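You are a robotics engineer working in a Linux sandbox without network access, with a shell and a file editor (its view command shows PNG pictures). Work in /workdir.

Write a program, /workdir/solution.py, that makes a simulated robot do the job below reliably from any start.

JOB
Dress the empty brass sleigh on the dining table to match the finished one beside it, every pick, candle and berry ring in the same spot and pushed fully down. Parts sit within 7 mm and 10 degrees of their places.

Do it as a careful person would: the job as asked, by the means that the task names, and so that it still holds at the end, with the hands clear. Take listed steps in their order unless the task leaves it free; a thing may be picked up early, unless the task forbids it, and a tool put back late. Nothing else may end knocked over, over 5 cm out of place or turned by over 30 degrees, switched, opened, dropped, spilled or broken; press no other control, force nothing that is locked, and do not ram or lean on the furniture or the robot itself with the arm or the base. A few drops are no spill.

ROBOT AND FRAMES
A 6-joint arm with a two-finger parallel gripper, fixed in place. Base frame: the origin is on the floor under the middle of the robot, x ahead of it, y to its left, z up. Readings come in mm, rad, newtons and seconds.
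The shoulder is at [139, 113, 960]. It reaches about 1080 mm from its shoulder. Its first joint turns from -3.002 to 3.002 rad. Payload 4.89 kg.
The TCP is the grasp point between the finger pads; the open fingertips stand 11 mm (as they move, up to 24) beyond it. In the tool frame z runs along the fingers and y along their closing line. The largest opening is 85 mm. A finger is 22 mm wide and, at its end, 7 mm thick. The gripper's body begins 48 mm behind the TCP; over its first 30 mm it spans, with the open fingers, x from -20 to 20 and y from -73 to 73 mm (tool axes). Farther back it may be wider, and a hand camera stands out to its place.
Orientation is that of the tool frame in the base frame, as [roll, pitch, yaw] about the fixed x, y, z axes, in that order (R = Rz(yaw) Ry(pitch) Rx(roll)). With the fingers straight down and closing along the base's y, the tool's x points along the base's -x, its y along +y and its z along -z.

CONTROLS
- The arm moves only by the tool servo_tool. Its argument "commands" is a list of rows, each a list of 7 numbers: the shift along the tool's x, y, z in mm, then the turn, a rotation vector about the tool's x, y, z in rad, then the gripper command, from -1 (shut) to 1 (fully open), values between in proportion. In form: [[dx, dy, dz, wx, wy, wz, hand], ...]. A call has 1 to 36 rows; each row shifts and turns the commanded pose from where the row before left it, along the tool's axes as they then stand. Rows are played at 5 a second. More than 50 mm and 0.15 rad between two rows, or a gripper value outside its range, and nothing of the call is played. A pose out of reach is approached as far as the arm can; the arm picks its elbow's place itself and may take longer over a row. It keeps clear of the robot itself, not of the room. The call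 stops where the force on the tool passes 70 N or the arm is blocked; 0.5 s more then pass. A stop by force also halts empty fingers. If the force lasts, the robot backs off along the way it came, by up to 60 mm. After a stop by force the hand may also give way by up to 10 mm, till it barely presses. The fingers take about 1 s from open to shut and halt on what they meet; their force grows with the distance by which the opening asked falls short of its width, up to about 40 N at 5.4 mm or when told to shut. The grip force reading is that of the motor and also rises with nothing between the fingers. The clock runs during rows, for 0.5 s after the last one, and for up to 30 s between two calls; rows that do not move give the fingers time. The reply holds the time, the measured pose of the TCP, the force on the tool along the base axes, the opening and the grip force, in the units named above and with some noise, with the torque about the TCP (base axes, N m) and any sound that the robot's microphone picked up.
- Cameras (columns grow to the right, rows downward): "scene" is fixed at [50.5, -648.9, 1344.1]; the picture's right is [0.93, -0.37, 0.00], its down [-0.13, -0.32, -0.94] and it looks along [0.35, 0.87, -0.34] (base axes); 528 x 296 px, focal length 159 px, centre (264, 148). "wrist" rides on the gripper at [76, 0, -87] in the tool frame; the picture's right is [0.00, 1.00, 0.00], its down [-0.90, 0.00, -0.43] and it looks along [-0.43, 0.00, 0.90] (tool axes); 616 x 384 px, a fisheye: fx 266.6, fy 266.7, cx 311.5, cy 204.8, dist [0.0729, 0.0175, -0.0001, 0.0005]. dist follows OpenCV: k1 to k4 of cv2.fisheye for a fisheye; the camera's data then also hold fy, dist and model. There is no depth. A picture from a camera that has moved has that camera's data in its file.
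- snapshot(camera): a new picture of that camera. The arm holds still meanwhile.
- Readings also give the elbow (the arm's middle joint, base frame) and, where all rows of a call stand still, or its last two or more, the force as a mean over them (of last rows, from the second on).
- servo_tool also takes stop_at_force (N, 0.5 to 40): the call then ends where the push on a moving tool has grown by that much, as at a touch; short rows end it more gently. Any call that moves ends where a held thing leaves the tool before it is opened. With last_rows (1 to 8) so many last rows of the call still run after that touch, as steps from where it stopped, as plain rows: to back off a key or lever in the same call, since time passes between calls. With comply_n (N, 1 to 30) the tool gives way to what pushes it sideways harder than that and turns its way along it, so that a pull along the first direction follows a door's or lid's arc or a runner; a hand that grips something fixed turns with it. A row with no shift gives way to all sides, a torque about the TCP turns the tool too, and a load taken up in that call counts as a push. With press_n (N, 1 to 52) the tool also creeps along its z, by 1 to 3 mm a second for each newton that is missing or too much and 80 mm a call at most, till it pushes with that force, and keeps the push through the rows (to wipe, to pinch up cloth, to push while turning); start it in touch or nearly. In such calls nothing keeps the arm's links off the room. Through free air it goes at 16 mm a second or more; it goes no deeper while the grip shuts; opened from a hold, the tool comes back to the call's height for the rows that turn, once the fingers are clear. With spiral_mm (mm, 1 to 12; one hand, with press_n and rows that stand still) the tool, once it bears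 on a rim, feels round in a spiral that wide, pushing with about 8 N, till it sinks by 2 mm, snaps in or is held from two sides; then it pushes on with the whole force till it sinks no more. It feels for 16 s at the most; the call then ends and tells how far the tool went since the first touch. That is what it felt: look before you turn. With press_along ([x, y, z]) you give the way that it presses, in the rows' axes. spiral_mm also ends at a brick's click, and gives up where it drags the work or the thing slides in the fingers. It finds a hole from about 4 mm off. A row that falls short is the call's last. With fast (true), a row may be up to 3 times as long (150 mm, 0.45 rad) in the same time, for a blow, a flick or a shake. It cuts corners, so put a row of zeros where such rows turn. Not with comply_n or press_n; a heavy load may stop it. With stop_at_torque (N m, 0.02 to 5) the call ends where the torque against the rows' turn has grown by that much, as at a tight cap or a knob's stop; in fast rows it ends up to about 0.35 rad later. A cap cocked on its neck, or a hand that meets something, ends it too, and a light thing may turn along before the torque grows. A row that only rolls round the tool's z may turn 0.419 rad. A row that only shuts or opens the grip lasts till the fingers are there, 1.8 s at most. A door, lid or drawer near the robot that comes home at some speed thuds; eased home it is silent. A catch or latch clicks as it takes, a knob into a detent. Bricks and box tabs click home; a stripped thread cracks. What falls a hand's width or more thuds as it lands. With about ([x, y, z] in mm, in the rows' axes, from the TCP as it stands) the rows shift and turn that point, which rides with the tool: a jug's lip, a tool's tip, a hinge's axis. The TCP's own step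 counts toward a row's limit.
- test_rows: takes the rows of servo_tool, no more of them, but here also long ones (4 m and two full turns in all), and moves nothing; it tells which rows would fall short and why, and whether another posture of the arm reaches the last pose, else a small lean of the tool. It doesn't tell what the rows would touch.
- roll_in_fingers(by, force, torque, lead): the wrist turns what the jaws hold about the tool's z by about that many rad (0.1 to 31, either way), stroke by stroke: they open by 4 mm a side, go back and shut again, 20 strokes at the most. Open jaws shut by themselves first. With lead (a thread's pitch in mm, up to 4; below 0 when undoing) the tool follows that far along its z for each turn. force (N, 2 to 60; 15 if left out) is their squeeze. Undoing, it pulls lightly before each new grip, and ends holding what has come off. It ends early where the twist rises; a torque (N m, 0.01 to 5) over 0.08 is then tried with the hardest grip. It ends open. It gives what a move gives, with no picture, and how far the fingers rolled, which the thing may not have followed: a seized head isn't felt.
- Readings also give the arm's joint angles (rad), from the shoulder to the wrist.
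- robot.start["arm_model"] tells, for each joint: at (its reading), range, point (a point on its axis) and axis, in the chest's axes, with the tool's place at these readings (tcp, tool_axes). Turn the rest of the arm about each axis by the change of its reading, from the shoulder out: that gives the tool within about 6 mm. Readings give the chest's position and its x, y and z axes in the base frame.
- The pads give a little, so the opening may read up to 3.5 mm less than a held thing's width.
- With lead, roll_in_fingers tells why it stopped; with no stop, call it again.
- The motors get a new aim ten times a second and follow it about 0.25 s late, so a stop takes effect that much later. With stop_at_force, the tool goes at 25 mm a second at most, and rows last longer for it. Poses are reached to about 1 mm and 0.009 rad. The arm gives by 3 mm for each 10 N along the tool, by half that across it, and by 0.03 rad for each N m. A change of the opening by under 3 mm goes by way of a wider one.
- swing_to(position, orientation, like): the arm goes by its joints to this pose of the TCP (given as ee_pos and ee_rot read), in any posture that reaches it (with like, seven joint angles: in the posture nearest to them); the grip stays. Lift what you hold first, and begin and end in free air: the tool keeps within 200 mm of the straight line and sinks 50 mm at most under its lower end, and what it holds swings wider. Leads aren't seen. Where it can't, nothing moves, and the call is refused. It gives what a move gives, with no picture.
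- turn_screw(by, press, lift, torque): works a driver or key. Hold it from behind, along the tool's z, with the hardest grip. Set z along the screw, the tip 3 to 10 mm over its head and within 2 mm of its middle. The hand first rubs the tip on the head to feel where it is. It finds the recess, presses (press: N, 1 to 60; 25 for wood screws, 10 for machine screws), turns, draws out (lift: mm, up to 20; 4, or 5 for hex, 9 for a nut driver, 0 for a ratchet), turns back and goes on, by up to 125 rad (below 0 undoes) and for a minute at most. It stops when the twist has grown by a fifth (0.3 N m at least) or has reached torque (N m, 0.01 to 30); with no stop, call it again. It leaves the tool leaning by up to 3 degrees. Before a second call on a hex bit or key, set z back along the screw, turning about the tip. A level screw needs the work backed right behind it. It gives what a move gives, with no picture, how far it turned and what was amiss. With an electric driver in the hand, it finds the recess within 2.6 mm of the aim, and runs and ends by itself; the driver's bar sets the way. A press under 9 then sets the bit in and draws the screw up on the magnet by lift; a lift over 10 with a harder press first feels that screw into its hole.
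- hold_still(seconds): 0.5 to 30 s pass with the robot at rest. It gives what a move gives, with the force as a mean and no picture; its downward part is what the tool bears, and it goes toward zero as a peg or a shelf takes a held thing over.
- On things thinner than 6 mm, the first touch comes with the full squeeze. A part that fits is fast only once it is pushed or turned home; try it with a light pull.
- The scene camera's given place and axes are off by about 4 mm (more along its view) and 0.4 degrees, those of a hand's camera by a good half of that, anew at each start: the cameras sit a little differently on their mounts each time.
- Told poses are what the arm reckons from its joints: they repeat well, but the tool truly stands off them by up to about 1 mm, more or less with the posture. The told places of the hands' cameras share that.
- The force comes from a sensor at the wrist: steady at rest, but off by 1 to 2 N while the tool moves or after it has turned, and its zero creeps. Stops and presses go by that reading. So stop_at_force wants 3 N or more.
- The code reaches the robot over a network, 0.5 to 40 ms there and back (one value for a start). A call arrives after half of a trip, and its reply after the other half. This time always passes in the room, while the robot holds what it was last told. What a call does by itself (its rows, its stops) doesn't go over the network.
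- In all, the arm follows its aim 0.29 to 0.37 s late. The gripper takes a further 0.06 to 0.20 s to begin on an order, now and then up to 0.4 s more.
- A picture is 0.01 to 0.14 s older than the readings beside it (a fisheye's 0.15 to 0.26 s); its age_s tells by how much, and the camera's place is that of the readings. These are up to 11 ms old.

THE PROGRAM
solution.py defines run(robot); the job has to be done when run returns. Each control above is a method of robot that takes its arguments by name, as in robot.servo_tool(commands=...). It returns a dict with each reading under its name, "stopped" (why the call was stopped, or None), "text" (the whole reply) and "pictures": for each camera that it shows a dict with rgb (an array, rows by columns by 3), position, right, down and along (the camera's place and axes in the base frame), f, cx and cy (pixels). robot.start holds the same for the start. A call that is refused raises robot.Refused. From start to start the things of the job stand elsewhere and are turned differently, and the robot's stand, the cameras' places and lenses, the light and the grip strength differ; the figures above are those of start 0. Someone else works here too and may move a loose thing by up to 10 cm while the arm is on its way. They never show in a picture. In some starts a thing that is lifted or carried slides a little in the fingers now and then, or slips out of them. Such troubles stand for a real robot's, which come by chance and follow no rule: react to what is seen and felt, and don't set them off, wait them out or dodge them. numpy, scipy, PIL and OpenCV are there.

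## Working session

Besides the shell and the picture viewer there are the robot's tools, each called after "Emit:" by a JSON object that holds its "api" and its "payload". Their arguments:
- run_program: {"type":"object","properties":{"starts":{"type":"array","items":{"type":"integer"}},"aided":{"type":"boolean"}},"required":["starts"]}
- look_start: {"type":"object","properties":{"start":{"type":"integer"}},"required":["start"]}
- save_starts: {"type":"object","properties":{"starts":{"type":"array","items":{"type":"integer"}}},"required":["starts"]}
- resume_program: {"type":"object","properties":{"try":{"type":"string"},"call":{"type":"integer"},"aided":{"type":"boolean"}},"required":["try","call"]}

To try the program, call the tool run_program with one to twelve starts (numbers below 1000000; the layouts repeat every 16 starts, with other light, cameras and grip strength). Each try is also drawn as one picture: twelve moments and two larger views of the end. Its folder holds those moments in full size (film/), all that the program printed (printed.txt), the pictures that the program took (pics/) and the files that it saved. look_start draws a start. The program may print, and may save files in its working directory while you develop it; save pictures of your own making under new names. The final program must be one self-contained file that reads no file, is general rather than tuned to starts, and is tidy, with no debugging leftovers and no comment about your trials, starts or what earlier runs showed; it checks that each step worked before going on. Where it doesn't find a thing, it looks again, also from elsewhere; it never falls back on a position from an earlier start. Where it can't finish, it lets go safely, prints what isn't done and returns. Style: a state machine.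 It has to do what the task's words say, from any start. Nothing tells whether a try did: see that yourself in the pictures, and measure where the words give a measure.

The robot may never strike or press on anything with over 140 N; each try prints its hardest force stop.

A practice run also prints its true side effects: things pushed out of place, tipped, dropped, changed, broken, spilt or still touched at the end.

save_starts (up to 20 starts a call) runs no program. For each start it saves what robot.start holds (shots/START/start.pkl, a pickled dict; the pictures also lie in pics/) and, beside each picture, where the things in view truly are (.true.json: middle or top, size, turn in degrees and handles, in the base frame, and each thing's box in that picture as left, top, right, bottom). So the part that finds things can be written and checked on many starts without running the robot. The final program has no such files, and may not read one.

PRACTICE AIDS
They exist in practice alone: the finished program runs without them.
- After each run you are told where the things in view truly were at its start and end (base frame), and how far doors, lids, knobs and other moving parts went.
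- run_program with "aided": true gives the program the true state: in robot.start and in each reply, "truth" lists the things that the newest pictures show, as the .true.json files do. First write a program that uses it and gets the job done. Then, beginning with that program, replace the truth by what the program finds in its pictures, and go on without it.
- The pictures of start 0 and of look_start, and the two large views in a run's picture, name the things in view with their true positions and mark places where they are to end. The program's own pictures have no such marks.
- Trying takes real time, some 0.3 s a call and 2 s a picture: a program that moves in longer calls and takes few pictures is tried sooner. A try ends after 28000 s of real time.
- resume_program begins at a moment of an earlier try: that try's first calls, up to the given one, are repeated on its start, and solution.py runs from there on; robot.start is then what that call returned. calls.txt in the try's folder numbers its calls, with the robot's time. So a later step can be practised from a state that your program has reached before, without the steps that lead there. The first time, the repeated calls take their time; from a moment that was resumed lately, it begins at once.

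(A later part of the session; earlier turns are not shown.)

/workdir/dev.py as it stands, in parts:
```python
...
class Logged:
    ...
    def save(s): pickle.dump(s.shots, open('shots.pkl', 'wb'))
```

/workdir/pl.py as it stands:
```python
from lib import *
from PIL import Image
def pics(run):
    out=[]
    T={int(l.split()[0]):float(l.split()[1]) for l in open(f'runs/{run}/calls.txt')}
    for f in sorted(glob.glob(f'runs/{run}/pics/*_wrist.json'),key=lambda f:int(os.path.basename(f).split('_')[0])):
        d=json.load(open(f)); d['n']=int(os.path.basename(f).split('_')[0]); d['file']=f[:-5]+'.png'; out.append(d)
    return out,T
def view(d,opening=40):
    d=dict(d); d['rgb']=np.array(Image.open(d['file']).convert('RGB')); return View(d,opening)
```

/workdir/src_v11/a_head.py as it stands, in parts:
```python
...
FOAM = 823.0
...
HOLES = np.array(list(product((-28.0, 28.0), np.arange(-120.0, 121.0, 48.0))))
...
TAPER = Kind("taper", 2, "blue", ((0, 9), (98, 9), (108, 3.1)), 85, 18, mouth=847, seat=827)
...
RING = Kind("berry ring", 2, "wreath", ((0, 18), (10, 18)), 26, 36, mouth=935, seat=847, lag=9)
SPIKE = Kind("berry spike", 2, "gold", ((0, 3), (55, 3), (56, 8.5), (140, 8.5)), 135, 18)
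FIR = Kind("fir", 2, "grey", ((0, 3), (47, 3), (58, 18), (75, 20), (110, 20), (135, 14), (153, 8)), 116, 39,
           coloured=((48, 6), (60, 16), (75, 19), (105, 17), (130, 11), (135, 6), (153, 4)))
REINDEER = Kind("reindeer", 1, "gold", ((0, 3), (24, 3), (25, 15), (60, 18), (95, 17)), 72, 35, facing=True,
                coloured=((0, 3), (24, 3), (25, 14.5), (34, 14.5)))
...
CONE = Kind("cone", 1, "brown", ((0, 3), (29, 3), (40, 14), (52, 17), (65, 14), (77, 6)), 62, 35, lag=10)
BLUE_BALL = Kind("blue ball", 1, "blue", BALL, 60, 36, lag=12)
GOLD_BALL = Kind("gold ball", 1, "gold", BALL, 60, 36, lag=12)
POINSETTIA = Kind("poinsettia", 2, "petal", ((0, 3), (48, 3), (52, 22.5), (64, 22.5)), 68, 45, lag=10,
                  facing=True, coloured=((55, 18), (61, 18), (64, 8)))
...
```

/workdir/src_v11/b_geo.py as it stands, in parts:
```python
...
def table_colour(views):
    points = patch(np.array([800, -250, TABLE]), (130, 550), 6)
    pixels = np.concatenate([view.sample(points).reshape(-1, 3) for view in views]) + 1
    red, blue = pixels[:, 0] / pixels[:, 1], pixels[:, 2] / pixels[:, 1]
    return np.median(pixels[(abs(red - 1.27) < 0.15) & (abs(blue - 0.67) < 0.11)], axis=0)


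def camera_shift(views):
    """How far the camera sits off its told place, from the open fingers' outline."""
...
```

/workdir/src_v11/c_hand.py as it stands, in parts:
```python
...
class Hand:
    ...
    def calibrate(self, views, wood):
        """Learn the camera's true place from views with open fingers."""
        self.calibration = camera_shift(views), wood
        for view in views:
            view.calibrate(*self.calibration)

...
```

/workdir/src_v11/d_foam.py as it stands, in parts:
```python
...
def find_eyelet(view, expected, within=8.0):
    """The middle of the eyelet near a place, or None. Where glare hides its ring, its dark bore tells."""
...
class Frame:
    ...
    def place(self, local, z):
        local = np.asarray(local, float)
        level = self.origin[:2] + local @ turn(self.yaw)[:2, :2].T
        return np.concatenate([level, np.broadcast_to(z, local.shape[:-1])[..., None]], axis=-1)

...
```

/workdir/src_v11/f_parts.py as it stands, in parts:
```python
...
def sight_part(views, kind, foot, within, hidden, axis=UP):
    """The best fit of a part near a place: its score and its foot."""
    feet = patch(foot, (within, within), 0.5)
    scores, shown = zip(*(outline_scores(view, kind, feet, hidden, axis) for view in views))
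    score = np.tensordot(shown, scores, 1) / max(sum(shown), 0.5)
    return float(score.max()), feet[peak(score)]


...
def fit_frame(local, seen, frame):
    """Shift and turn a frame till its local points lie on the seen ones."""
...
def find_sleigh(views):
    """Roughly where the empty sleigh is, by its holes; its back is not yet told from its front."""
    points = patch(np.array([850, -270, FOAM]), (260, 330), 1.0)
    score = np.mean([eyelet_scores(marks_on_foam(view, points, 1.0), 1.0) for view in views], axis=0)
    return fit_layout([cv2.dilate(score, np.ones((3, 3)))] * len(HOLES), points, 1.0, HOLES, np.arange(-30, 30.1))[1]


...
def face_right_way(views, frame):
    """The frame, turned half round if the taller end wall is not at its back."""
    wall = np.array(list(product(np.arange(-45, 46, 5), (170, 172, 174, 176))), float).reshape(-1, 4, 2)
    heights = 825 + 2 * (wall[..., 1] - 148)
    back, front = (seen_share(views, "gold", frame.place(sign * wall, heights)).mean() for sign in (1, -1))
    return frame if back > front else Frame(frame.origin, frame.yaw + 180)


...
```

Emit:
{"api": "run_program", "payload": {"starts": [216,217,218,219,220,221,222,223,224,225,226,227]}}

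```text
start 216: the program ran to its end; ended at 712 s after 456 calls; force stops 0; side effects: none; picture: runs/053_start216/film.png
truly, at the start (base frame, mm): brass sleigh middle [904.0, -220.0, 822.0], turned -93.0 degrees; poinsettia pick middle [809.0, 151.0, 797.0], turned -90.0 degrees; poinsettia pick middle [809.0, 71.0, 797.0], turned -90.0 degrees; berry spike middle [885.0, 185.0, 835.0], turned -90.0 degrees; berry spike middle [885.0, 35.0, 835.0], turned -90.0 degrees; snowy fir pick middle [960.0, 185.0, 842.0], turned -90.0 degrees; short taper middle [884.0, 111.0, 819.0], turned -90.0 degrees; snowy fir pick middle [960.0, 35.0, 842.0], turned -90.0 degrees; candle cup middle [764.0, -33.0, 790.0], turned -91.0 degrees; candle cup middle [763.0, -100.0, 790.0], turned -91.0 degrees; cone pick middle [762.0, -167.0, 804.0], turned -91.0 degrees; ball pick middle [761.0, -234.0, 800.0], turned -91.0 degrees; ball pick middle [761.0, -301.0, 800.0], turned -91.0 degrees; reindeer pick middle [760.0, -369.0, 813.0], turned -91.0 degrees; berry ring middle [748.0, -489.0, 765.0], turned -24.0 degrees; berry ring middle [788.0, -552.0, 765.0], turned -116.0 degrees
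truly, at the end (base frame, mm): brass sleigh middle [904.0, -220.0, 822.0], turned -93.0 degrees; poinsettia pick middle [883.0, -96.0, 830.0], turned -93.0 degrees; poinsettia pick middle [875.0, -240.0, 830.0], turned -93.0 degrees; berry spike middle [933.0, -197.0, 868.0], turned -133.0 degrees; berry spike middle [930.0, -243.0, 868.0], turned -120.0 degrees; snowy fir pick middle [940.0, -101.0, 875.0], turned -77.0 degrees; short taper middle [927.0, -291.0, 881.0], turned -114.0 degrees; short taper middle [936.0, -146.0, 881.0], turned -106.0 degrees; snowy fir pick middle [924.0, -341.0, 875.0], turned -164.0 degrees; candle cup middle [936.0, -147.0, 822.0], turned -116.0 degrees; candle cup middle [927.0, -291.0, 822.0], turned -93.0 degrees; cone pick middle [877.0, -192.0, 836.0], turned -97.0 degrees; ball pick middle [879.0, -144.0, 832.0], turned -37.0 degrees; ball pick middle [872.0, -287.0, 832.0], turned -147.0 degrees; reindeer pick middle [869.0, -336.0, 845.0], turned -94.0 degrees; berry ring middle [935.0, -146.0, 852.0], turned 16.0 degrees
The sleigh is dressed.

start 217: the program ran to its end; ended at 700 s after 458 calls; force stops 0; side effects: none; picture: runs/053_start217/film.png
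truly, at the start (base frame, mm): brass sleigh middle [799.0, -346.0, 822.0], turned -86.0 degrees; poinsettia pick middle [653.0, 75.0, 797.0], turned -85.0 degrees; poinsettia pick middle [660.0, -5.0, 797.0], turned -85.0 degrees; berry spike middle [726.0, 115.0, 835.0], turned -85.0 degrees; berry spike middle [739.0, -33.0, 835.0], turned -85.0 degrees; snowy fir pick middle [801.0, 122.0, 842.0], turned -85.0 degrees; short taper middle [732.0, 42.0, 819.0], turned -85.0 degrees; short taper middle [806.0, 48.0, 819.0], turned -85.0 degrees; snowy fir pick middle [814.0, -27.0, 842.0], turned -85.0 degrees; candle cup middle [662.0, -109.0, 790.0], turned -87.0 degrees; candle cup middle [666.0, -176.0, 790.0], turned -87.0 degrees; cone pick middle [669.0, -242.0, 804.0], turned -87.0 degrees; ball pick middle [672.0, -309.0, 800.0], turned -87.0 degrees; ball pick middle [676.0, -376.0, 800.0], turned -87.0 degrees; reindeer pick middle [679.0, -445.0, 813.0], turned -87.0 degrees; berry ring middle [682.0, -577.0, 765.0], turned -83.0 degrees
truly, at the end (base frame, mm): brass sleigh middle [799.0, -346.0, 822.0], turned -86.0 degrees; poinsettia pick middle [762.0, -226.0, 830.0], turned -86.0 degrees; poinsettia pick middle [772.0, -369.0, 830.0], turned -86.0 degrees; berry spike middle [827.0, -319.0, 868.0], turned -127.0 degrees; berry spike middle [829.0, -367.0, 868.0], turned -113.0 degrees; snowy fir pick middle [816.0, -222.0, 875.0], turned -71.0 degrees; short taper middle [832.0, -414.0, 881.0], turned -110.0 degrees; short taper middle [821.0, -269.0, 881.0], turned -95.0 degrees; snowy fir pick middle [836.0, -463.0, 875.0], turned -158.0 degrees; candle cup middle [821.0, -270.0, 822.0], turned -106.0 degrees; candle cup middle [832.0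, -413.0, 822.0], turned -132.0 degrees; cone pick middle [768.0, -322.0, 836.0], turned -92.0 degrees; ball pick middle [765.0, -274.0, 832.0], turned -29.0 degrees; ball pick middle [776.0, -417.0, 832.0], turned -143.0 degrees; reindeer pick middle [779.0, -466.0, 845.0], turned -87.0 degrees; berry ring middle [820.0, -270.0, 852.0], turned -45.0 degrees
The sleigh is dressed.

start 218: the program ran to its end; ended at 703 s after 476 calls; force stops 0; side effects: none; picture: runs/053_start218/film.png
truly, at the start (base frame, mm): brass sleigh middle [854.0, -340.0, 822.0], turned -98.0 degrees; poinsettia pick middle [751.0, 75.0, 797.0], turned -98.0 degrees; poinsettia pick middle [739.0, -4.0, 797.0], turned -98.0 degrees; berry spike middle [831.0, 98.0, 835.0], turned -98.0 degrees; berry spike middle [809.0, -50.0, 835.0], turned -98.0 degrees; snowy fir pick middle [905.0, 87.0, 842.0], turned -98.0 degrees; short taper middle [819.0, 25.0, 819.0], turned -98.0 degrees; short taper middle [893.0, 14.0, 819.0], turned -98.0 degrees; snowy fir pick middle [883.0, -61.0, 842.0], turned -98.0 degrees; candle cup middle [728.0, -121.0, 790.0], turned -90.0 degrees; candle cup middle [728.0, -188.0, 790.0], turned -90.0 degrees; cone pick middle [728.0, -255.0, 804.0], turned -90.0 degrees; ball pick middle [728.0, -322.0, 800.0], turned -90.0 degrees; ball pick middle [728.0, -389.0, 800.0], turned -90.0 degrees; reindeer pick middle [729.0, -458.0, 813.0], turned -90.0 degrees; berry ring middle [717.0, -530.0, 765.0], turned -28.0 degrees
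truly, at the end (base frame, mm): brass sleigh middle [854.0, -340.0, 822.0], turned -98.0 degrees; poinsettia pick middle [842.0, -214.0, 830.0], turned -98.0 degrees; poinsettia pick middle [823.0, -356.0, 830.0], turned -95.0 degrees; berry spike middle [885.0, -317.0, 868.0], turned -148.0 degrees; berry spike middle [878.0, -364.0, 868.0], turned -137.0 degrees; snowy fir pick middle [899.0, -223.0, 874.0], turned -100.0 degrees; short taper middle [871.0, -412.0, 881.0], turned -146.0 degrees; short taper middle [889.0, -268.0, 881.0], turned -160.0 degrees; snowy fir pick middle [864.0, -461.0, 874.0], turned -179.0 degrees; candle cup middle [891.0, -269.0, 823.0], turned -114.0 degrees; candle cup middle [872.0, -412.0, 822.0], turned -143.0 degrees; cone pick middle [829.0, -309.0, 836.0], turned -104.0 degrees; ball pick middle [836.0, -262.0, 832.0], turned -41.0 degrees; ball pick middle [816.0, -404.0, 832.0], turned -155.0 degrees; reindeer pick middle [809.0, -453.0, 846.0], turned -97.0 degrees; berry ring middle [889.0, -268.0, 852.0], turned -38.0 degrees
The sleigh is dressed.

start 219: the program ran to its end; ended at 817 s after 510 calls; force stops 0; side effects: none; picture: runs/053_start219/film.png
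truly, at the start (base frame, mm): brass sleigh middle [838.0, -238.0, 822.0], turned -95.0 degrees; poinsettia pick middle [705.0, 101.0, 797.0], turned -86.0 degrees; poinsettia pick middle [711.0, 21.0, 797.0], turned -86.0 degrees; berry spike middle [779.0, 141.0, 835.0], turned -86.0 degrees; berry spike middle [788.0, -9.0, 835.0], turned -86.0 degrees; snowy fir pick middle [853.0, 146.0, 842.0], turned -86.0 degrees; short taper middle [783.0, 67.0, 819.0], turned -86.0 degrees; short taper middle [858.0, 72.0, 819.0], turned -86.0 degrees; snowy fir pick middle [864.0, -4.0, 842.0], turned -86.0 degrees; candle cup middle [704.0, -93.0, 790.0], turned -87.0 degrees; candle cup middle [707.0, -160.0, 790.0], turned -87.0 degrees; cone pick middle [710.0, -227.0, 804.0], turned -87.0 degrees; ball pick middle [713.0, -293.0, 800.0], turned -87.0 degrees; ball pick middle [716.0, -360.0, 800.0], turned -87.0 degrees; reindeer pick middle [720.0, -429.0, 813.0], turned -87.0 degrees; berry ring middle [848.0, -462.0, 765.0], turned 84.0 degrees
truly, at the end (base frame, mm): brass sleigh middle [838.0, -238.0, 822.0], turned -95.0 degrees; poinsettia pick middle [820.0, -113.0, 830.0], turned -95.0 degrees; poinsettia pick middle [809.0, -257.0, 830.0], turned -95.0 degrees; berry spike middle [870.0, -214.0, 868.0], turned -130.0 degrees; berry spike middle [864.0, -260.0, 868.0], turned -114.0 degrees; snowy fir pick middle [878.0, -118.0, 875.0], turned -75.0 degrees; short taper middle [860.0, -309.0, 881.0], turned -118.0 degrees; short taper middle [870.0, -164.0, 881.0], turned -104.0 degrees; snowy fir pick middle [855.0, -358.0, 875.0], turned 174.0 degrees; candle cup middle [872.0, -165.0, 823.0], turned -102.0 degrees; candle cup middle [861.0,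 -309.0, 822.0], turned -96.0 degrees; cone pick middle [813.0, -209.0, 836.0], turned -90.0 degrees; ball pick middle [817.0, -161.0, 832.0], turned -28.0 degrees; ball pick middle [804.0, -304.0, 832.0], turned -140.0 degrees; reindeer pick middle [801.0, -353.0, 845.0], turned -94.0 degrees; berry ring middle [869.0, -164.0, 852.0], turned 154.0 degrees
The sleigh is dressed.

start 220: the program ran to its end; ended at 683 s after 453 calls; force stops 0; side effects: none; picture: runs/053_start220/film.png
truly, at the start (base frame, mm): brass sleigh middle [838.0, -239.0, 822.0], turned -85.0 degrees; poinsettia pick middle [692.0, 130.0, 797.0], turned -89.0 degrees; poinsettia pick middle [694.0, 50.0, 797.0], turned -89.0 degrees; berry spike middle [767.0, 165.0, 835.0], turned -89.0 degrees; berry spike middle [770.0, 16.0, 835.0], turned -89.0 degrees; snowy fir pick middle [842.0, 167.0, 842.0], turned -89.0 degrees; short taper middle [768.0, 91.0, 819.0], turned -89.0 degrees; short taper middle [843.0, 93.0, 819.0], turned -89.0 degrees; snowy fir pick middle [846.0, 17.0, 842.0], turned -89.0 degrees; candle cup middle [720.0, -83.0, 790.0], turned -90.0 degrees; candle cup middle [720.0, -150.0, 790.0], turned -90.0 degrees; cone pick middle [720.0, -217.0, 804.0], turned -90.0 degrees; ball pick middle [720.0, -284.0, 800.0], turned -90.0 degrees; ball pick middle [720.0, -351.0, 800.0], turned -90.0 degrees; reindeer pick middle [720.0, -419.0, 813.0], turned -90.0 degrees; berry ring middle [756.0, -496.0, 765.0], turned -100.0 degrees
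truly, at the end (base frame, mm): brass sleigh middle [838.0, -239.0, 822.0], turned -85.0 degrees; poinsettia pick middle [799.0, -118.0, 830.0], turned -85.0 degrees; poinsettia pick middle [812.0, -262.0, 830.0], turned -86.0 degrees; berry spike middle [863.0, -209.0, 868.0], turned -125.0 degrees; berry spike middle [870.0, -258.0, 868.0], turned -112.0 degrees; snowy fir pick middle [857.0, -113.0, 875.0], turned -69.0 degrees; short taper middle [873.0, -305.0, 881.0], turned -108.0 degrees; short taper middle [858.0, -161.0, 881.0], turned -97.0 degrees; snowy fir pick middle [876.0, -354.0, 875.0], turned -157.0 degrees; candle cup middle [859.0, -161.0, 822.0], turned -94.0 degrees; candle cup middle [873.0, -305.0, 822.0], turned -82.0 degrees; cone pick middle [807.0, -214.0, 836.0], turned -84.0 degrees; ball pick middle [804.0, -167.0, 832.0], turned -24.0 degrees; ball pick middle [817.0, -310.0, 832.0], turned -134.0 degrees; reindeer pick middle [821.0, -358.0, 845.0], turned -85.0 degrees; berry ring middle [857.0, -161.0, 852.0], turned -114.0 degrees
The sleigh is dressed.

start 221: the program ran to its end; ended at 1036 s after 699 calls; force stops 0; side effects: none; picture: runs/053_start221/film.png
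truly, at the start (base frame, mm): brass sleigh middle [830.0, -240.0, 822.0], turned 95.0 degrees; poinsettia pick middle [668.0, 147.0, 797.0], turned -85.0 degrees; poinsettia pick middle [675.0, 68.0, 797.0], turned -85.0 degrees; berry spike middle [741.0, 188.0, 835.0], turned -85.0 degrees; berry spike middle [753.0, 39.0, 835.0], turned -85.0 degrees; snowy fir pick middle [816.0, 194.0, 842.0], turned -85.0 degrees; short taper middle [746.0, 114.0, 819.0], turned -85.0 degrees; short taper middle [821.0, 120.0, 819.0], turned -85.0 degrees; snowy fir pick middle [829.0, 44.0, 842.0], turned -85.0 degrees; candle cup middle [673.0, -42.0, 790.0], turned -85.0 degrees; candle cup middle [679.0, -109.0, 790.0], turned -85.0 degrees; cone pick middle [684.0, -175.0, 804.0], turned -85.0 degrees; ball pick middle [690.0, -242.0, 800.0], turned -85.0 degrees; ball pick middle [695.0, -309.0, 800.0], turned -85.0 degrees; reindeer pick middle [701.0, -377.0, 813.0], turned -85.0 degrees; berry ring middle [670.0, -445.0, 765.0], turned -90.0 degrees
truly, at the end (base frame, mm): brass sleigh middle [830.0, -240.0, 822.0], turned 95.0 degrees; poinsettia pick middle [869.0, -359.0, 830.0], turned 95.0 degrees; poinsettia pick middle [856.0, -217.0, 830.0], turned 96.0 degrees; berry spike middle [806.0, -271.0, 868.0], turned -116.0 degrees; berry spike middle [802.0, -223.0, 868.0], turned -105.0 degrees; snowy fir pick middle [814.0, -367.0, 875.0], turned -164.0 degrees; short taper middle [795.0, -174.0, 881.0], turned -101.0 degrees; short taper middle [809.0, -317.0, 881.0], turned -95.0 degrees; snowy fir pick middle [793.0, -126.0, 875.0], turned -55.0 degrees; candle cup middle [809.0, -317.0, 822.0], turned -110.0 degrees; candle cup middle [796.0, -174.0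, 822.0], turned -87.0 degrees; cone pick middle [860.0, -264.0, 836.0], turned -92.0 degrees; ball pick middle [865.0, -312.0, 832.0], turned -138.0 degrees; ball pick middle [851.0, -168.0, 832.0], turned -117.0 degrees; reindeer pick middle [846.0, -119.0, 846.0], turned 96.0 degrees; berry ring middle [807.0, -318.0, 852.0], turned -94.0 degrees
Not done: the poinsettia in hole 6.

start 222: the program ran to its end; ended at 678 s after 455 calls; force stops 0; side effects: none; picture: runs/053_start222/film.png
truly, at the start (base frame, mm): brass sleigh middle [784.0, -303.0, 822.0], turned -88.0 degrees; poinsettia pick middle [646.0, 54.0, 797.0], turned -87.0 degrees; poinsettia pick middle [649.0, -26.0, 797.0], turned -87.0 degrees; berry spike middle [720.0, 92.0, 835.0], turned -87.0 degrees; berry spike middle [726.0, -58.0, 835.0], turned -87.0 degrees; snowy fir pick middle [795.0, 95.0, 842.0], turned -87.0 degrees; short taper middle [722.0, 18.0, 819.0], turned -87.0 degrees; short taper middle [797.0, 21.0, 819.0], turned -87.0 degrees; snowy fir pick middle [802.0, -55.0, 842.0], turned -87.0 degrees; candle cup middle [655.0, -162.0, 790.0], turned -89.0 degrees; candle cup middle [656.0, -229.0, 790.0], turned -89.0 degrees; cone pick middle [658.0, -296.0, 804.0], turned -89.0 degrees; ball pick middle [659.0, -363.0, 800.0], turned -89.0 degrees; ball pick middle [660.0, -430.0, 800.0], turned -89.0 degrees; reindeer pick middle [661.0, -499.0, 813.0], turned -89.0 degrees; berry ring middle [614.0, -580.0, 765.0], turned -179.0 degrees
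truly, at the end (base frame, mm): brass sleigh middle [784.0, -302.0, 822.0], turned -88.0 degrees; poinsettia pick middle [752.0, -180.0, 830.0], turned -89.0 degrees; poinsettia pick middle [757.0, -324.0, 830.0], turned -88.0 degrees; berry spike middle [811.0, -274.0, 868.0], turned -126.0 degrees; berry spike middle [814.0, -324.0, 868.0], turned -113.0 degrees; snowy fir pick middle [808.0, -178.0, 874.0], turned -70.0 degrees; short taper middle [814.0, -370.0, 881.0], turned -108.0 degrees; short taper middle [809.0, -227.0, 881.0], turned -99.0 degrees; snowy fir pick middle [816.0, -419.0, 874.0], turned -157.0 degrees; candle cup middle [810.0, -227.0, 822.0], turned -95.0 degrees; candle cup middle [814.0, -371.0, 822.0], turned -90.0 degrees; cone pick middle [755.0, -276.0, 836.0], turned -85.0 degrees; ball pick middle [754.0, -229.0, 832.0], turned -22.0 degrees; ball pick middle [758.0, -372.0, 832.0], turned -137.0 degrees; reindeer pick middle [759.0, -422.0, 846.0], turned -88.0 degrees; berry ring middle [808.0, -226.0, 852.0], turned -136.0 degrees
The sleigh is dressed.

start 223: the program ran to its end; ended at 758 s after 511 calls; force stops 0; side effects: none; picture: runs/053_start223/film.png
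truly, at the start (base frame, mm): brass sleigh middle [830.0, -253.0, 822.0], turned -88.0 degrees; poinsettia pick middle [707.0, 94.0, 797.0], turned -89.0 degrees; poinsettia pick middle [708.0, 14.0, 797.0], turned -89.0 degrees; berry spike middle [782.0, 129.0, 835.0], turned -89.0 degrees; berry spike middle [783.0, -21.0, 835.0], turned -89.0 degrees; snowy fir pick middle [857.0, 129.0, 842.0], turned -89.0 degrees; short taper middle [782.0, 55.0, 819.0], turned -89.0 degrees; short taper middle [857.0, 56.0, 819.0], turned -89.0 degrees; snowy fir pick middle [859.0, -20.0, 842.0], turned -89.0 degrees; candle cup middle [641.0, 6.0, 790.0], turned -90.0 degrees; candle cup middle [641.0, -61.0, 790.0], turned -90.0 degrees; cone pick middle [641.0, -128.0, 804.0], turned -90.0 degrees; ball pick middle [641.0, -195.0, 800.0], turned -90.0 degrees; ball pick middle [642.0, -262.0, 800.0], turned -90.0 degrees; reindeer pick middle [642.0, -331.0, 813.0], turned -90.0 degrees; berry ring middle [674.0, -475.0, 765.0], turned -78.0 degrees
truly, at the end (base frame, mm): brass sleigh middle [830.0, -253.0, 822.0], turned -88.0 degrees; poinsettia pick middle [798.0, -131.0, 830.0], turned -88.0 degrees; poinsettia pick middle [802.0, -275.0, 830.0], turned -87.0 degrees; berry spike middle [859.0, -226.0, 868.0], turned -127.0 degrees; berry spike middle [859.0, -274.0, 868.0], turned -113.0 degrees; snowy fir pick middle [856.0, -128.0, 874.0], turned -71.0 degrees; short taper middle [859.0, -322.0, 881.0], turned -109.0 degrees; short taper middle [855.0, -178.0, 881.0], turned -99.0 degrees; snowy fir pick middle [860.0, -371.0, 875.0], turned 177.0 degrees; candle cup middle [855.0, -177.0, 822.0], turned -114.0 degrees; candle cup middle [860.0, -321.0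, 822.0], turned -138.0 degrees; cone pick middle [801.0, -227.0, 836.0], turned -97.0 degrees; ball pick middle [799.0, -180.0, 832.0], turned -43.0 degrees; ball pick middle [804.0, -323.0, 832.0], turned -151.0 degrees; reindeer pick middle [805.0, -372.0, 845.0], turned -89.0 degrees; berry ring middle [854.0, -178.0, 852.0], turned -66.0 degrees
The sleigh is dressed.

start 224: the program ran to its end; ended at 685 s after 453 calls; force stops 0; side effects: none; picture: runs/053_start224/film.png
truly, at the start (base frame, mm): brass sleigh middle [942.0, -311.0, 822.0], turned -90.0 degrees; poinsettia pick middle [746.0, 76.0, 797.0], turned -82.0 degrees; poinsettia pick middle [757.0, -3.0, 797.0], turned -82.0 degrees; berry spike middle [817.0, 120.0, 835.0], turned -82.0 degrees; berry spike middle [836.0, -29.0, 835.0], turned -82.0 degrees; snowy fir pick middle [891.0, 130.0, 842.0], turned -82.0 degrees; short taper middle [826.0, 46.0, 819.0], turned -82.0 degrees; short taper middle [900.0, 56.0, 819.0], turned -82.0 degrees; snowy fir pick middle [911.0, -19.0, 842.0], turned -82.0 degrees; candle cup middle [795.0, -110.0, 790.0], turned -98.0 degrees; candle cup middle [785.0, -176.0, 790.0], turned -98.0 degrees; cone pick middle [775.0, -242.0, 804.0], turned -98.0 degrees; ball pick middle [765.0, -308.0, 800.0], turned -98.0 degrees; ball pick middle [755.0, -375.0, 800.0], turned -98.0 degrees; reindeer pick middle [745.0, -443.0, 813.0], turned -98.0 degrees; berry ring middle [780.0, -516.0, 765.0], turned 164.0 degrees
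truly, at the end (base frame, mm): brass sleigh middle [942.0, -311.0, 822.0], turned -90.0 degrees; poinsettia pick middle [913.0, -188.0, 830.0], turned -90.0 degrees; poinsettia pick middle [914.0, -332.0, 830.0], turned -90.0 degrees; berry spike middle [971.0, -285.0, 868.0], turned -130.0 degrees; berry spike middle [971.0, -331.0, 868.0], turned -115.0 degrees; snowy fir pick middle [971.0, -188.0, 875.0], turned -73.0 degrees; short taper middle [970.0, -380.0, 881.0], turned -110.0 degrees; short taper middle [969.0, -236.0, 881.0], turned -97.0 degrees; snowy fir pick middle [969.0, -427.0, 875.0], turned -159.0 degrees; candle cup middle [969.0, -236.0, 822.0], turned -112.0 degrees; cone pick middle [913.0, -284.0, 836.0], turned -99.0 degrees; ball pick middle [913.0, -236.0, 832.0], turned -39.0 degrees; ball pick middle [914.0, -380.0, 832.0], turned -154.0 degrees; reindeer pick middle [914.0, -429.0, 846.0], turned -90.0 degrees; berry ring middle [967.0, -235.0, 852.0], turned 133.0 degrees; berry ring middle [969.0, -381.0, 852.0], turned -66.0 degrees
The sleigh is dressed.

start 225: the program ran to its end; ended at 708 s after 462 calls; force stops 0; side effects: none; picture: runs/053_start225/film.png
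truly, at the start (base frame, mm): brass sleigh middle [783.0, -339.0, 822.0], turned -91.0 degrees; poinsettia pick middle [650.0, 67.0, 797.0], turned -90.0 degrees; poinsettia pick middle [651.0, -13.0, 797.0], turned -90.0 degrees; berry spike middle [726.0, 102.0, 835.0], turned -90.0 degrees; berry spike middle [727.0, -48.0, 835.0], turned -90.0 degrees; snowy fir pick middle [801.0, 102.0, 842.0], turned -90.0 degrees; short taper middle [726.0, 28.0, 819.0], turned -90.0 degrees; short taper middle [801.0, 28.0, 819.0], turned -90.0 degrees; snowy fir pick middle [802.0, -48.0, 842.0], turned -90.0 degrees; candle cup middle [671.0, -211.0, 790.0], turned -95.0 degrees; candle cup middle [666.0, -277.0, 790.0], turned -95.0 degrees; cone pick middle [660.0, -344.0, 804.0], turned -95.0 degrees; ball pick middle [654.0, -411.0, 800.0], turned -95.0 degrees; ball pick middle [648.0, -478.0, 800.0], turned -95.0 degrees; reindeer pick middle [642.0, -546.0, 813.0], turned -95.0 degrees; berry ring middle [621.0, -630.0, 765.0], turned 79.0 degrees
truly, at the end (base frame, mm): brass sleigh middle [783.0, -339.0, 822.0], turned -91.0 degrees; poinsettia pick middle [758.0, -216.0, 830.0], turned -91.0 degrees; poinsettia pick middle [755.0, -360.0, 830.0], turned -91.0 degrees; berry spike middle [814.0, -314.0, 868.0], turned -135.0 degrees; berry spike middle [813.0, -359.0, 868.0], turned -122.0 degrees; snowy fir pick middle [816.0, -218.0, 874.0], turned -77.0 degrees; short taper middle [810.0, -409.0, 881.0], turned -147.0 degrees; short taper middle [813.0, -265.0, 881.0], turned -102.0 degrees; snowy fir pick middle [808.0, -459.0, 875.0], turned -165.0 degrees; candle cup middle [813.0, -265.0, 822.0], turned -106.0 degrees; candle cup middle [810.0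, -409.0, 822.0], turned -92.0 degrees; cone pick middle [756.0, -312.0, 836.0], turned -93.0 degrees; ball pick middle [756.0, -264.0, 832.0], turned -35.0 degrees; ball pick middle [754.0, -407.0, 832.0], turned -143.0 degrees; reindeer pick middle [753.0, -456.0, 845.0], turned -91.0 degrees; berry ring middle [808.0, -409.0, 852.0], turned 97.0 degrees
The sleigh is dressed.

start 226: the program ran to its end; ended at 766 s after 505 calls; force stops 0; side effects: none; picture: runs/053_start226/film.png
truly, at the start (base frame, mm): brass sleigh middle [916.0, -199.0, 822.0], turned -82.0 degrees; poinsettia pick middle [764.0, 161.0, 797.0], turned -77.0 degrees; poinsettia pick middle [782.0, 83.0, 797.0], turned -77.0 degrees; berry spike middle [830.0, 212.0, 835.0], turned -77.0 degrees; berry spike middle [863.0, 66.0, 835.0], turned -77.0 degrees; snowy fir pick middle [903.0, 229.0, 842.0], turned -77.0 degrees; short taper middle [846.0, 139.0, 819.0], turned -77.0 degrees; short taper middle [919.0, 156.0, 819.0], turned -77.0 degrees; snowy fir pick middle [937.0, 83.0, 842.0], turned -77.0 degrees; candle cup middle [789.0, -19.0, 790.0], turned -95.0 degrees; candle cup middle [783.0, -85.0, 790.0], turned -95.0 degrees; cone pick middle [777.0, -152.0, 804.0], turned -95.0 degrees; ball pick middle [772.0, -219.0, 800.0], turned -95.0 degrees; ball pick middle [766.0, -285.0, 800.0], turned -95.0 degrees; reindeer pick middle [760.0, -354.0, 813.0], turned -95.0 degrees; berry ring middle [795.0, -433.0, 765.0], turned -174.0 degrees
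truly, at the end (base frame, mm): brass sleigh middle [916.0, -199.0, 822.0], turned -82.0 degrees; poinsettia pick middle [871.0, -81.0, 830.0], turned -83.0 degrees; poinsettia pick middle [891.0, -224.0, 830.0], turned -82.0 degrees; berry spike middle [942.0, -170.0, 868.0], turned -111.0 degrees; berry spike middle [946.0, -216.0, 868.0], turned -98.0 degrees; snowy fir pick middle [929.0, -74.0, 875.0], turned -57.0 degrees; short taper middle [953.0, -264.0, 881.0], turned -101.0 degrees; short taper middle [934.0, -121.0, 881.0], turned -92.0 degrees; snowy fir pick middle [957.0, -310.0, 874.0], turned -137.0 degrees; candle cup middle [934.0, -121.0, 822.0], turned -102.0 degrees; cone pick middle [884.0, -177.0, 836.0], turned -91.0 degrees; ball pick middle [877.0, -129.0, 832.0], turned -26.0 degrees; ball pick middle [897.0, -271.0, 832.0], turned -140.0 degrees; reindeer pick middle [904.0, -320.0, 846.0], turned -82.0 degrees; berry ring middle [933.0, -121.0, 852.0], turned -152.0 degrees; berry ring middle [951.0, -264.0, 852.0], turned -63.0 degrees
The sleigh is dressed.

start 227: the program ran to its end; ended at 677 s after 453 calls; force stops 0; side effects: none; picture: runs/053_start227/film.png
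truly, at the start (base frame, mm): brass sleigh middle [886.0, -292.0, 822.0], turned -85.0 degrees; poinsettia pick middle [730.0, 110.0, 797.0], turned -96.0 degrees; poinsettia pick middle [722.0, 30.0, 797.0], turned -96.0 degrees; berry spike middle [810.0, 136.0, 835.0], turned -96.0 degrees; berry spike middle [794.0, -13.0, 835.0], turned -96.0 degrees; snowy fir pick middle [884.0, 128.0, 842.0], turned -96.0 degrees; short taper middle [801.0, 62.0, 819.0], turned -96.0 degrees; short taper middle [876.0, 55.0, 819.0], turned -96.0 degrees; snowy fir pick middle [869.0, -21.0, 842.0], turned -96.0 degrees; candle cup middle [734.0, -92.0, 790.0], turned -91.0 degrees; candle cup middle [733.0, -159.0, 790.0], turned -91.0 degrees; cone pick middle [732.0, -226.0, 804.0], turned -91.0 degrees; ball pick middle [730.0, -293.0, 800.0], turned -91.0 degrees; ball pick middle [729.0, -360.0, 800.0], turned -91.0 degrees; reindeer pick middle [728.0, -429.0, 813.0], turned -91.0 degrees; berry ring middle [756.0, -593.0, 765.0], turned 17.0 degrees
truly, at the end (base frame, mm): brass sleigh middle [886.0, -292.0, 822.0], turned -85.0 degrees; poinsettia pick middle [847.0, -172.0, 830.0], turned -86.0 degrees; poinsettia pick middle [860.0, -316.0, 830.0], turned -84.0 degrees; berry spike middle [913.0, -264.0, 868.0], turned -134.0 degrees; berry spike middle [916.0, -309.0, 868.0], turned -123.0 degrees; snowy fir pick middle [904.0, -168.0, 875.0], turned -78.0 degrees; short taper middle [920.0, -358.0, 881.0], turned -143.0 degrees; short taper middle [907.0, -215.0, 881.0], turned -101.0 degrees; snowy fir pick middle [924.0, -408.0, 875.0], turned -167.0 degrees; candle cup middle [907.0, -215.0, 822.0], turned -105.0 degrees; candle cup middle [920.0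, -359.0, 822.0], turned -132.0 degrees; cone pick middle [856.0, -268.0, 836.0], turned -91.0 degrees; ball pick middle [851.0, -221.0, 832.0], turned -28.0 degrees; ball pick middle [865.0, -364.0, 832.0], turned -142.0 degrees; reindeer pick middle [869.0, -412.0, 845.0], turned -85.0 degrees; berry ring middle [919.0, -357.0, 852.0], turned 50.0 degrees
The sleigh is dressed.
```

```bash
cd /workdir; cat runs/053_start221/printed.txt; ls runs/053_start221/pics | grep wrist.png | sort -n | tail -150 | tr '\n' ' ' | cut -c1-2500; cat > t97.py <<'E'
from pl import *
import sys
ims=[]
for s in range(216,228):
    P,T=pics(f'053_start{s}')
    im=np.array(Image.open(P[-2]['file']).convert('RGB'))[40:290,130:490].copy()
    im=cv2.resize(im,None,fx=1.35,fy=1.35,interpolation=cv2.INTER_CUBIC); cv2.putText(im,str(s),(5,20),0,.7,(255,0,0),2); ims.append(im)
Image.fromarray(np.vstack([np.hstack(ims[i:i+3]) for i in range(0,12,3)])).save('v/a.png')
E
python3 t97.py
```

```text
Not done: the poinsettia in hole 6.
185_wrist.png 191_wrist.png 197_wrist.png 212_wrist.png 215_wrist.png 225_wrist.png 227_wrist.png 233_wrist.png 239_wrist.png 254_wrist.png 257_wrist.png 267_wrist.png 269_wrist.png 274_wrist.png 283_wrist.png 290_wrist.png 296_wrist.png 299_wrist.png 301_wrist.png 303_wrist.png 305_wrist.png 307_wrist.png 309_wrist.png 311_wrist.png 313_wrist.png 315_wrist.png 317_wrist.png 320_wrist.png 322_wrist.png 324_wrist.png 326_wrist.png 332_wrist.png 336_wrist.png 345_wrist.png 347_wrist.png 353_wrist.png 359_wrist.png 362_wrist.png 371_wrist.png 373_wrist.png 380_wrist.png 385_wrist.png 388_wrist.png 398_wrist.png 400_wrist.png 406_wrist.png 412_wrist.png 415_wrist.png 424_wrist.png 426_wrist.png 433_wrist.png 438_wrist.png 441_wrist.png 451_wrist.png 453_wrist.png 459_wrist.png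 464_wrist.png 468_wrist.png 477_wrist.png 479_wrist.png 485_wrist.png 491_wrist.png 494_wrist.png 503_wrist.png 505_wrist.png 511_wrist.png 517_wrist.png 520_wrist.png 529_wrist.png 531_wrist.png 533_wrist.png 540_wrist.png 545_wrist.png 548_wrist.png 557_wrist.png 559_wrist.png 561_wrist.png 567_wrist.png 573_wrist.png 576_wrist.png 585_wrist.png 587_wrist.png 589_wrist.png 596_wrist.png 602_wrist.png 604_wrist.png 606_wrist.png 613_wrist.png 615_wrist.png 617_wrist.png 619_wrist.png 621_wrist.png 623_wrist.png 625_wrist.png 627_wrist.png 629_wrist.png 631_wrist.png 634_wrist.png 636_wrist.png 638_wrist.png 640_wrist.png 642_wrist.png 647_wrist.png 649_wrist.png 651_wrist.png 653_wrist.png 655_wrist.png 657_wrist.png 659_wrist.png 661_wrist.png 663_wrist.png 665_wrist.png 668_wrist.png 670_wrist.png 672_wrist.png 674_wrist.png 676_wrist.png 681_wrist.png 683_wrist.png 685_wrist.png 687_wrist.png 689_wrist.png 691_wrist.png 693_wrist.png 695_wrist.png 697_wrist.png 699_wrist.png 702_wrist.png 704_wrist.png 706_wrist.png 708_wrist.png 710_wrist.png 715_wrist.png 717_wrist.png 719_wrist.png 721_wrist.png 723_wrist.png 725_wrist.png 727_wrist.png 729_wrist.png 731_wrist.png 733_wrist.png 735_wrist.png 737_wrist.png 740_wrist.png 742_wrist.png 744_wrist.png 749_wrist.png 751_wrist.png 753_wrist.png 
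```

View /workdir/v/a.png

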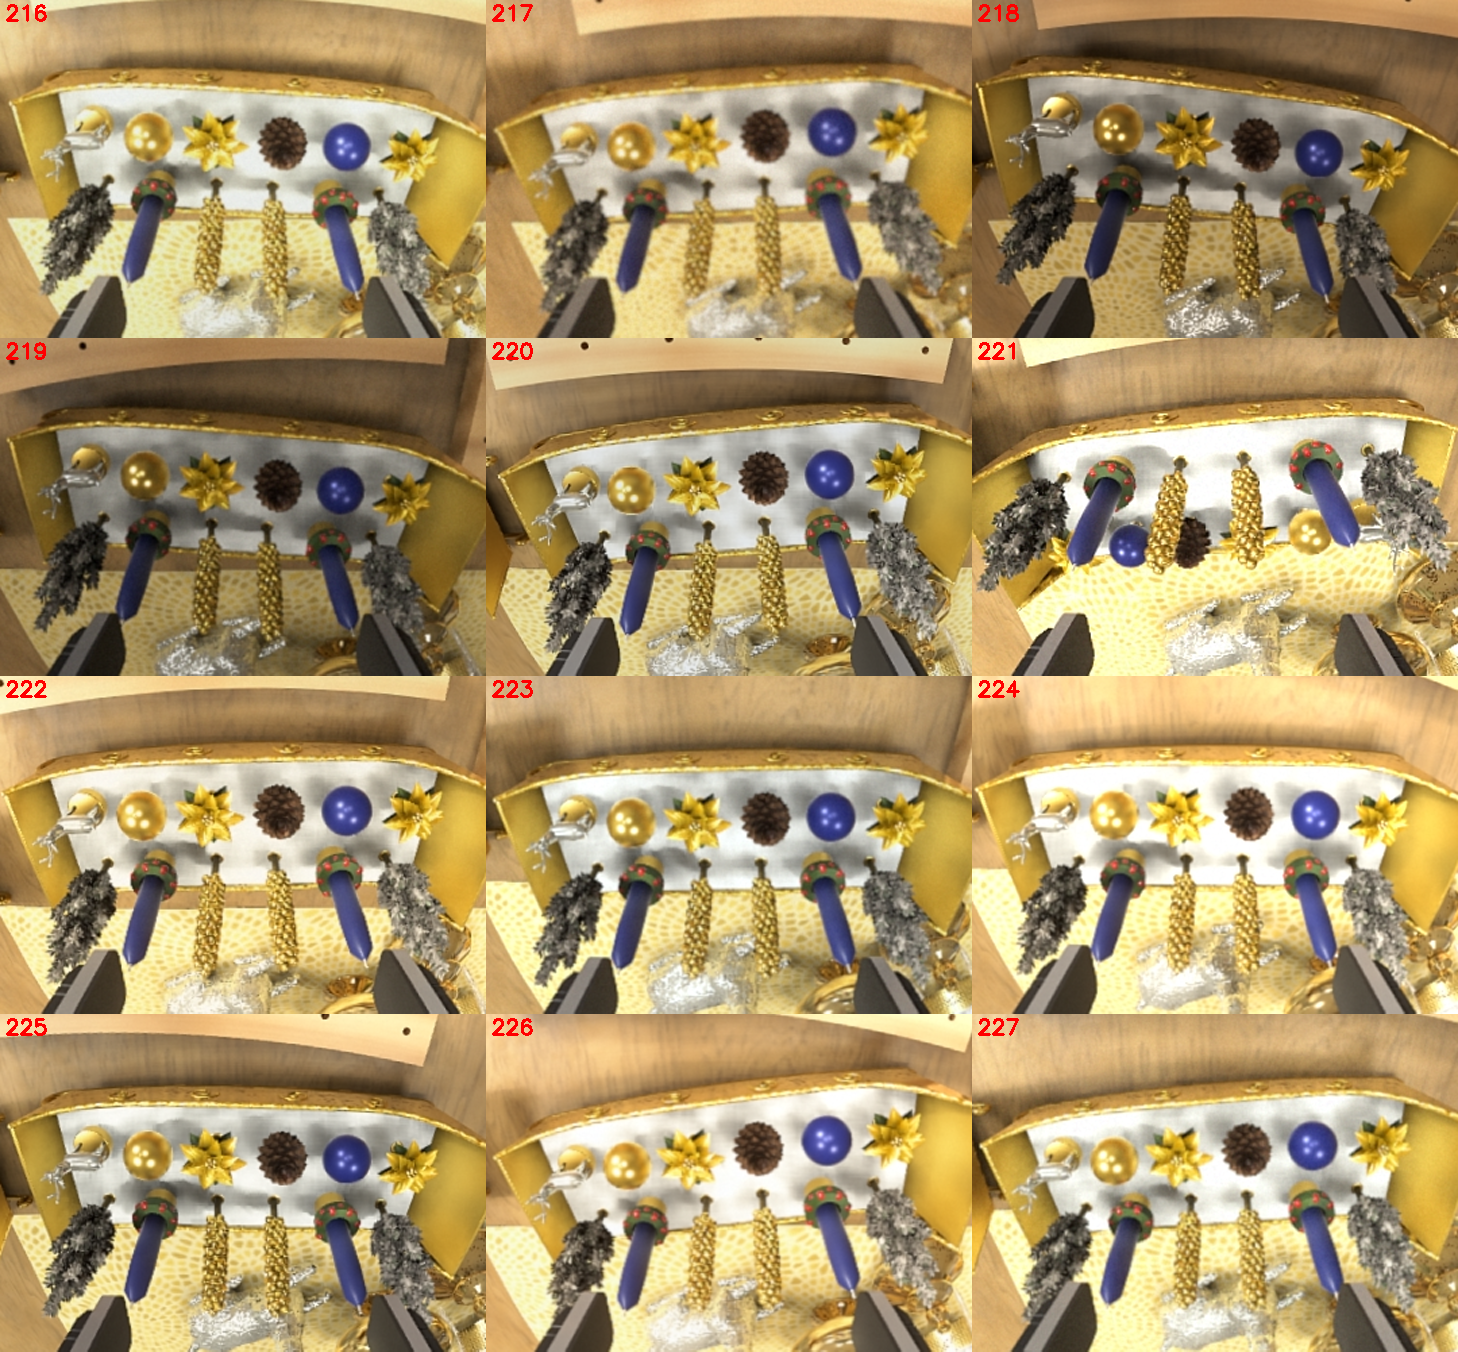

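```bash
cd /workdir; cat > t98.py <<'E'
from pl import *
import sys
def setup(run):
    P,T=pics(run); V=[view(d,85) for d in P if d['n']>0][:15]
    cal=camera_shift(V),table_colour(V[:3])
    for v in V: v.calibrate(*cal)
    sl=face_right_way(V[:3],find_sleigh(V[:3]))
    e={i:find_eyelet(V[4],h,6) for i,h in enumerate(sl.place(HOLES,FOAM))}; e={i:p for i,p in e.items() if p is not None}
    sl=fit_frame(HOLES[list(e)],np.array(list(e.values())),sl)
    return P,V,cal,sl
PLAN=[(REINDEER,0),(GOLD_BALL,1),(POINSETTIA,2),(CONE,3),(BLUE_BALL,4),(POINSETTIA,5),(FIR,6),(TAPER,7),(RING,7),(SPIKE,8),(SPIKE,9),(TAPER,10),(RING,10),(FIR,11)]
if __name__=='__main__':
  for run in sys.argv[1:]:
    P,V,cal,sl=setup(run); E=[view(d,85).calibrate(*cal) for d in P[-3:]]
    print(run)
    for k,h in PLAN:
        foot=sl.place(HOLES[h],k.seat); hid=TAPER.mouth if k is TAPER else FOAM
        f=lambda vs:round(sight_part(vs,k,foot,8,hid)[0],2)
        print(f'  {k.name:12s}',h,'all',f(E),'each',[f([v]) for v in E],'| absent',f(V[3:6]),[f([v]) for v in V[3:6]])
E
python3 t98.py 053_start221 051_start109 053_start219 053_start224
```

```text
053_start221
  reindeer     0 all 0.23 each [0.34, 0.35, 0.0] | absent 0.0 [0.0, 0.0, 0.0]
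  gold ball    1 all 0.54 each [0.37, 0.65, 0.65] | absent 0.01 [0.0, 0.02, 0.01]
  poinsettia   2 all 0.26 each [0.31, 0.22, 0.27] | absent 0.0 [0.0, 0.0, 0.0]
  cone         3 all 0.4 each [0.52, 0.56, 0.13] | absent 0.0 [0.0, 0.0, 0.0]
  blue ball    4 all 0.72 each [0.64, 0.85, 0.68] | absent 0.0 [0.0, 0.0, 0.0]
  poinsettia   5 all 0.1 each [0.0, 0.21, 0.25] | absent 0.08 [0.01, 0.02, 0.23]
  fir          6 all 0.63 each [0.61, 0.66, 0.67] | absent 0.04 [0.11, 0.01, 0.01]
  taper        7 all 0.79 each [0.81, 0.85, 0.75] | absent 0.0 [0.0, 0.0, 0.0]
  berry ring   7 all 0.33 each [0.32, 0.33, 0.36] | absent 0.0 [0.0, 0.0, 0.0]
  berry spike  8 all 0.49 each [0.47, 0.47, 0.62] | absent -0.0 [-0.01, 0.01, 0.0]
  berry spike  9 all 0.53 each [0.49, 0.61, 0.5] | absent 0.01 [0.01, 0.0, 0.05]
  taper        10 all 0.75 each [0.74, 0.76, 0.8] | absent 0.0 [0.0, 0.0, 0.0]
  berry ring   10 all 0.32 each [0.35, 0.34, 0.28] | absent 0.0 [0.0, 0.0, 0.0]
  fir          11 all 0.57 each [0.48, 0.65, 0.62] | absent 0.0 [0.01, 0.0, 0.0]
051_start109
  reindeer     0 all 0.25 each [0.31, 0.39, 0.06] | absent 0.0 [0.0, 0.0, 0.0]
  gold ball    1 all 0.55 each [0.41, 0.64, 0.64] | absent 0.04 [0.04, 0.06, 0.05]
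  poinsettia   2 all 0.33 each [0.34, 0.28, 0.38] | absent 0.02 [0.02, 0.02, 0.02]
  cone         3 all 0.42 each [0.57, 0.56, 0.14] | absent 0.0 [0.0, 0.0, 0.0]
  blue ball    4 all 0.71 each [0.6, 0.84, 0.72] | absent 0.0 [0.0, 0.0, 0.0]
  poinsettia   5 all 0.14 each [0.09, 0.16, 0.2] | absent 0.1 [0.01, 0.07, 0.26]
  fir          6 all 0.62 each [0.62, 0.67, 0.65] | absent 0.02 [0.07, 0.0, 0.0]
  taper        7 all 0.78 each [0.81, 0.84, 0.75] | absent 0.0 [0.0, 0.0, 0.0]
  berry ring   7 all 0.31 each [0.29, 0.28, 0.36] | absent 0.0 [0.0, 0.0, 0.0]
  berry spike  8 all 0.55 each [0.48, 0.54, 0.7] | absent 0.01 [0.01, 0.03, 0.01]
  berry spike  9 all 0.58 each [0.55, 0.68, 0.52] | absent 0.02 [0.03, 0.03, 0.04]
  taper        10 all 0.74 each [0.72, 0.76, 0.8] | absent 0.0 [0.0, 0.0, 0.0]
  berry ring   10 all 0.29 each [0.31, 0.32, 0.25] | absent 0.0 [0.0, 0.0, 0.0]
  fir          11 all 0.62 each [0.59, 0.72, 0.57] | absent 0.0 [0.01, 0.0, 0.0]
053_start219
  reindeer     0 all 0.44 each [0.48, 0.45, 0.4] | absent 0.01 [0.02, 0.01, 0.0]
  gold ball    1 all 0.7 each [0.76, 0.75, 0.6] | absent 0.01 [0.0, 0.01, 0.0]
  poinsettia   2 all 0.66 each [0.69, 0.71, 0.61] | absent 0.0 [0.0, 0.0, 0.0]
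  cone         3 all 0.72 each [0.73, 0.68, 0.76] | absent 0.0 [0.0, 0.0, 0.0]
  blue ball    4 all 0.88 each [0.86, 0.9, 0.89] | absent 0.0 [0.0, 0.0, 0.0]
  poinsettia   5 all 0.55 each [0.42, 0.54, 0.7] | absent 0.02 [0.09, -0.03, 0.0]
  fir          6 all 0.71 each [0.78, 0.7, 0.72] | absent 0.0 [0.0, 0.0, 0.0]
  taper        7 all 0.79 each [0.84, 0.82, 0.78] | absent 0.0 [0.0, 0.0, 0.0]
  berry ring   7 all 0.3 each [0.28, 0.32, 0.31] | absent 0.0 [0.0, 0.0, 0.0]
  berry spike  8 all 0.62 each [0.63, 0.64, 0.64] | absent 0.03 [0.05, 0.03, 0.03]
  berry spike  9 all 0.63 each [0.61, 0.66, 0.65] | absent 0.08 [0.17, 0.04, 0.06]
  taper        10 all 0.77 each [0.77, 0.8, 0.77] | absent 0.0 [0.0, 0.0, 0.0]
  berry ring   10 all 0.32 each [0.3, 0.34, 0.32] | absent 0.0 [0.0, 0.0, 0.0]
  fir          11 all 0.67 each [0.64, 0.76, 0.7] | absent 0.0 [0.0, 0.0, 0.0]
053_start224
  reindeer     0 all 0.32 each [0.42, 0.3, 0.25] | absent 0.0 [0.0, 0.0, 0.0]
  gold ball    1 all 0.61 each [0.64, 0.67, 0.56] | absent 0.0 [0.0, 0.0, 0.0]
  poinsettia   2 all 0.49 each [0.55, 0.53, 0.42] | absent 0.0 [0.0, 0.0, 0.0]
  cone         3 all 0.64 each [0.63, 0.56, 0.73] | absent 0.0 [0.0, 0.0, 0.0]
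  blue ball    4 all 0.88 each [0.87, 0.9, 0.9] | absent 0.0 [0.0, 0.0, 0.0]
  poinsettia   5 all 0.42 each [0.37, 0.45, 0.51] | absent 0.01 [0.02, 0.01, 0.0]
  fir          6 all 0.71 each [0.73, 0.74, 0.68] | absent -0.0 [-0.0, 0.0, 0.01]
  taper        7 all 0.78 each [0.82, 0.83, 0.74] | absent 0.0 [0.0, 0.0, 0.0]
  berry ring   7 all 0.22 each [0.23, 0.24, 0.21] | absent 0.0 [0.0, 0.0, 0.0]
  berry spike  8 all 0.53 each [0.58, 0.53, 0.54] | absent 0.01 [0.02, 0.0, 0.0]
  berry spike  9 all 0.49 each [0.44, 0.55, 0.56] | absent 0.04 [0.11, 0.01, 0.0]
  taper        10 all 0.78 each [0.79, 0.84, 0.79] | absent 0.0 [0.0, 0.0, 0.0]
  berry ring   10 all 0.31 each [0.28, 0.32, 0.33] | absent 0.0 [0.0, 0.0, 0.0]
  fir          11 all 0.61 each [0.58, 0.72, 0.67] | absent 0.0 [0.0, 0.0, -0.0]
```

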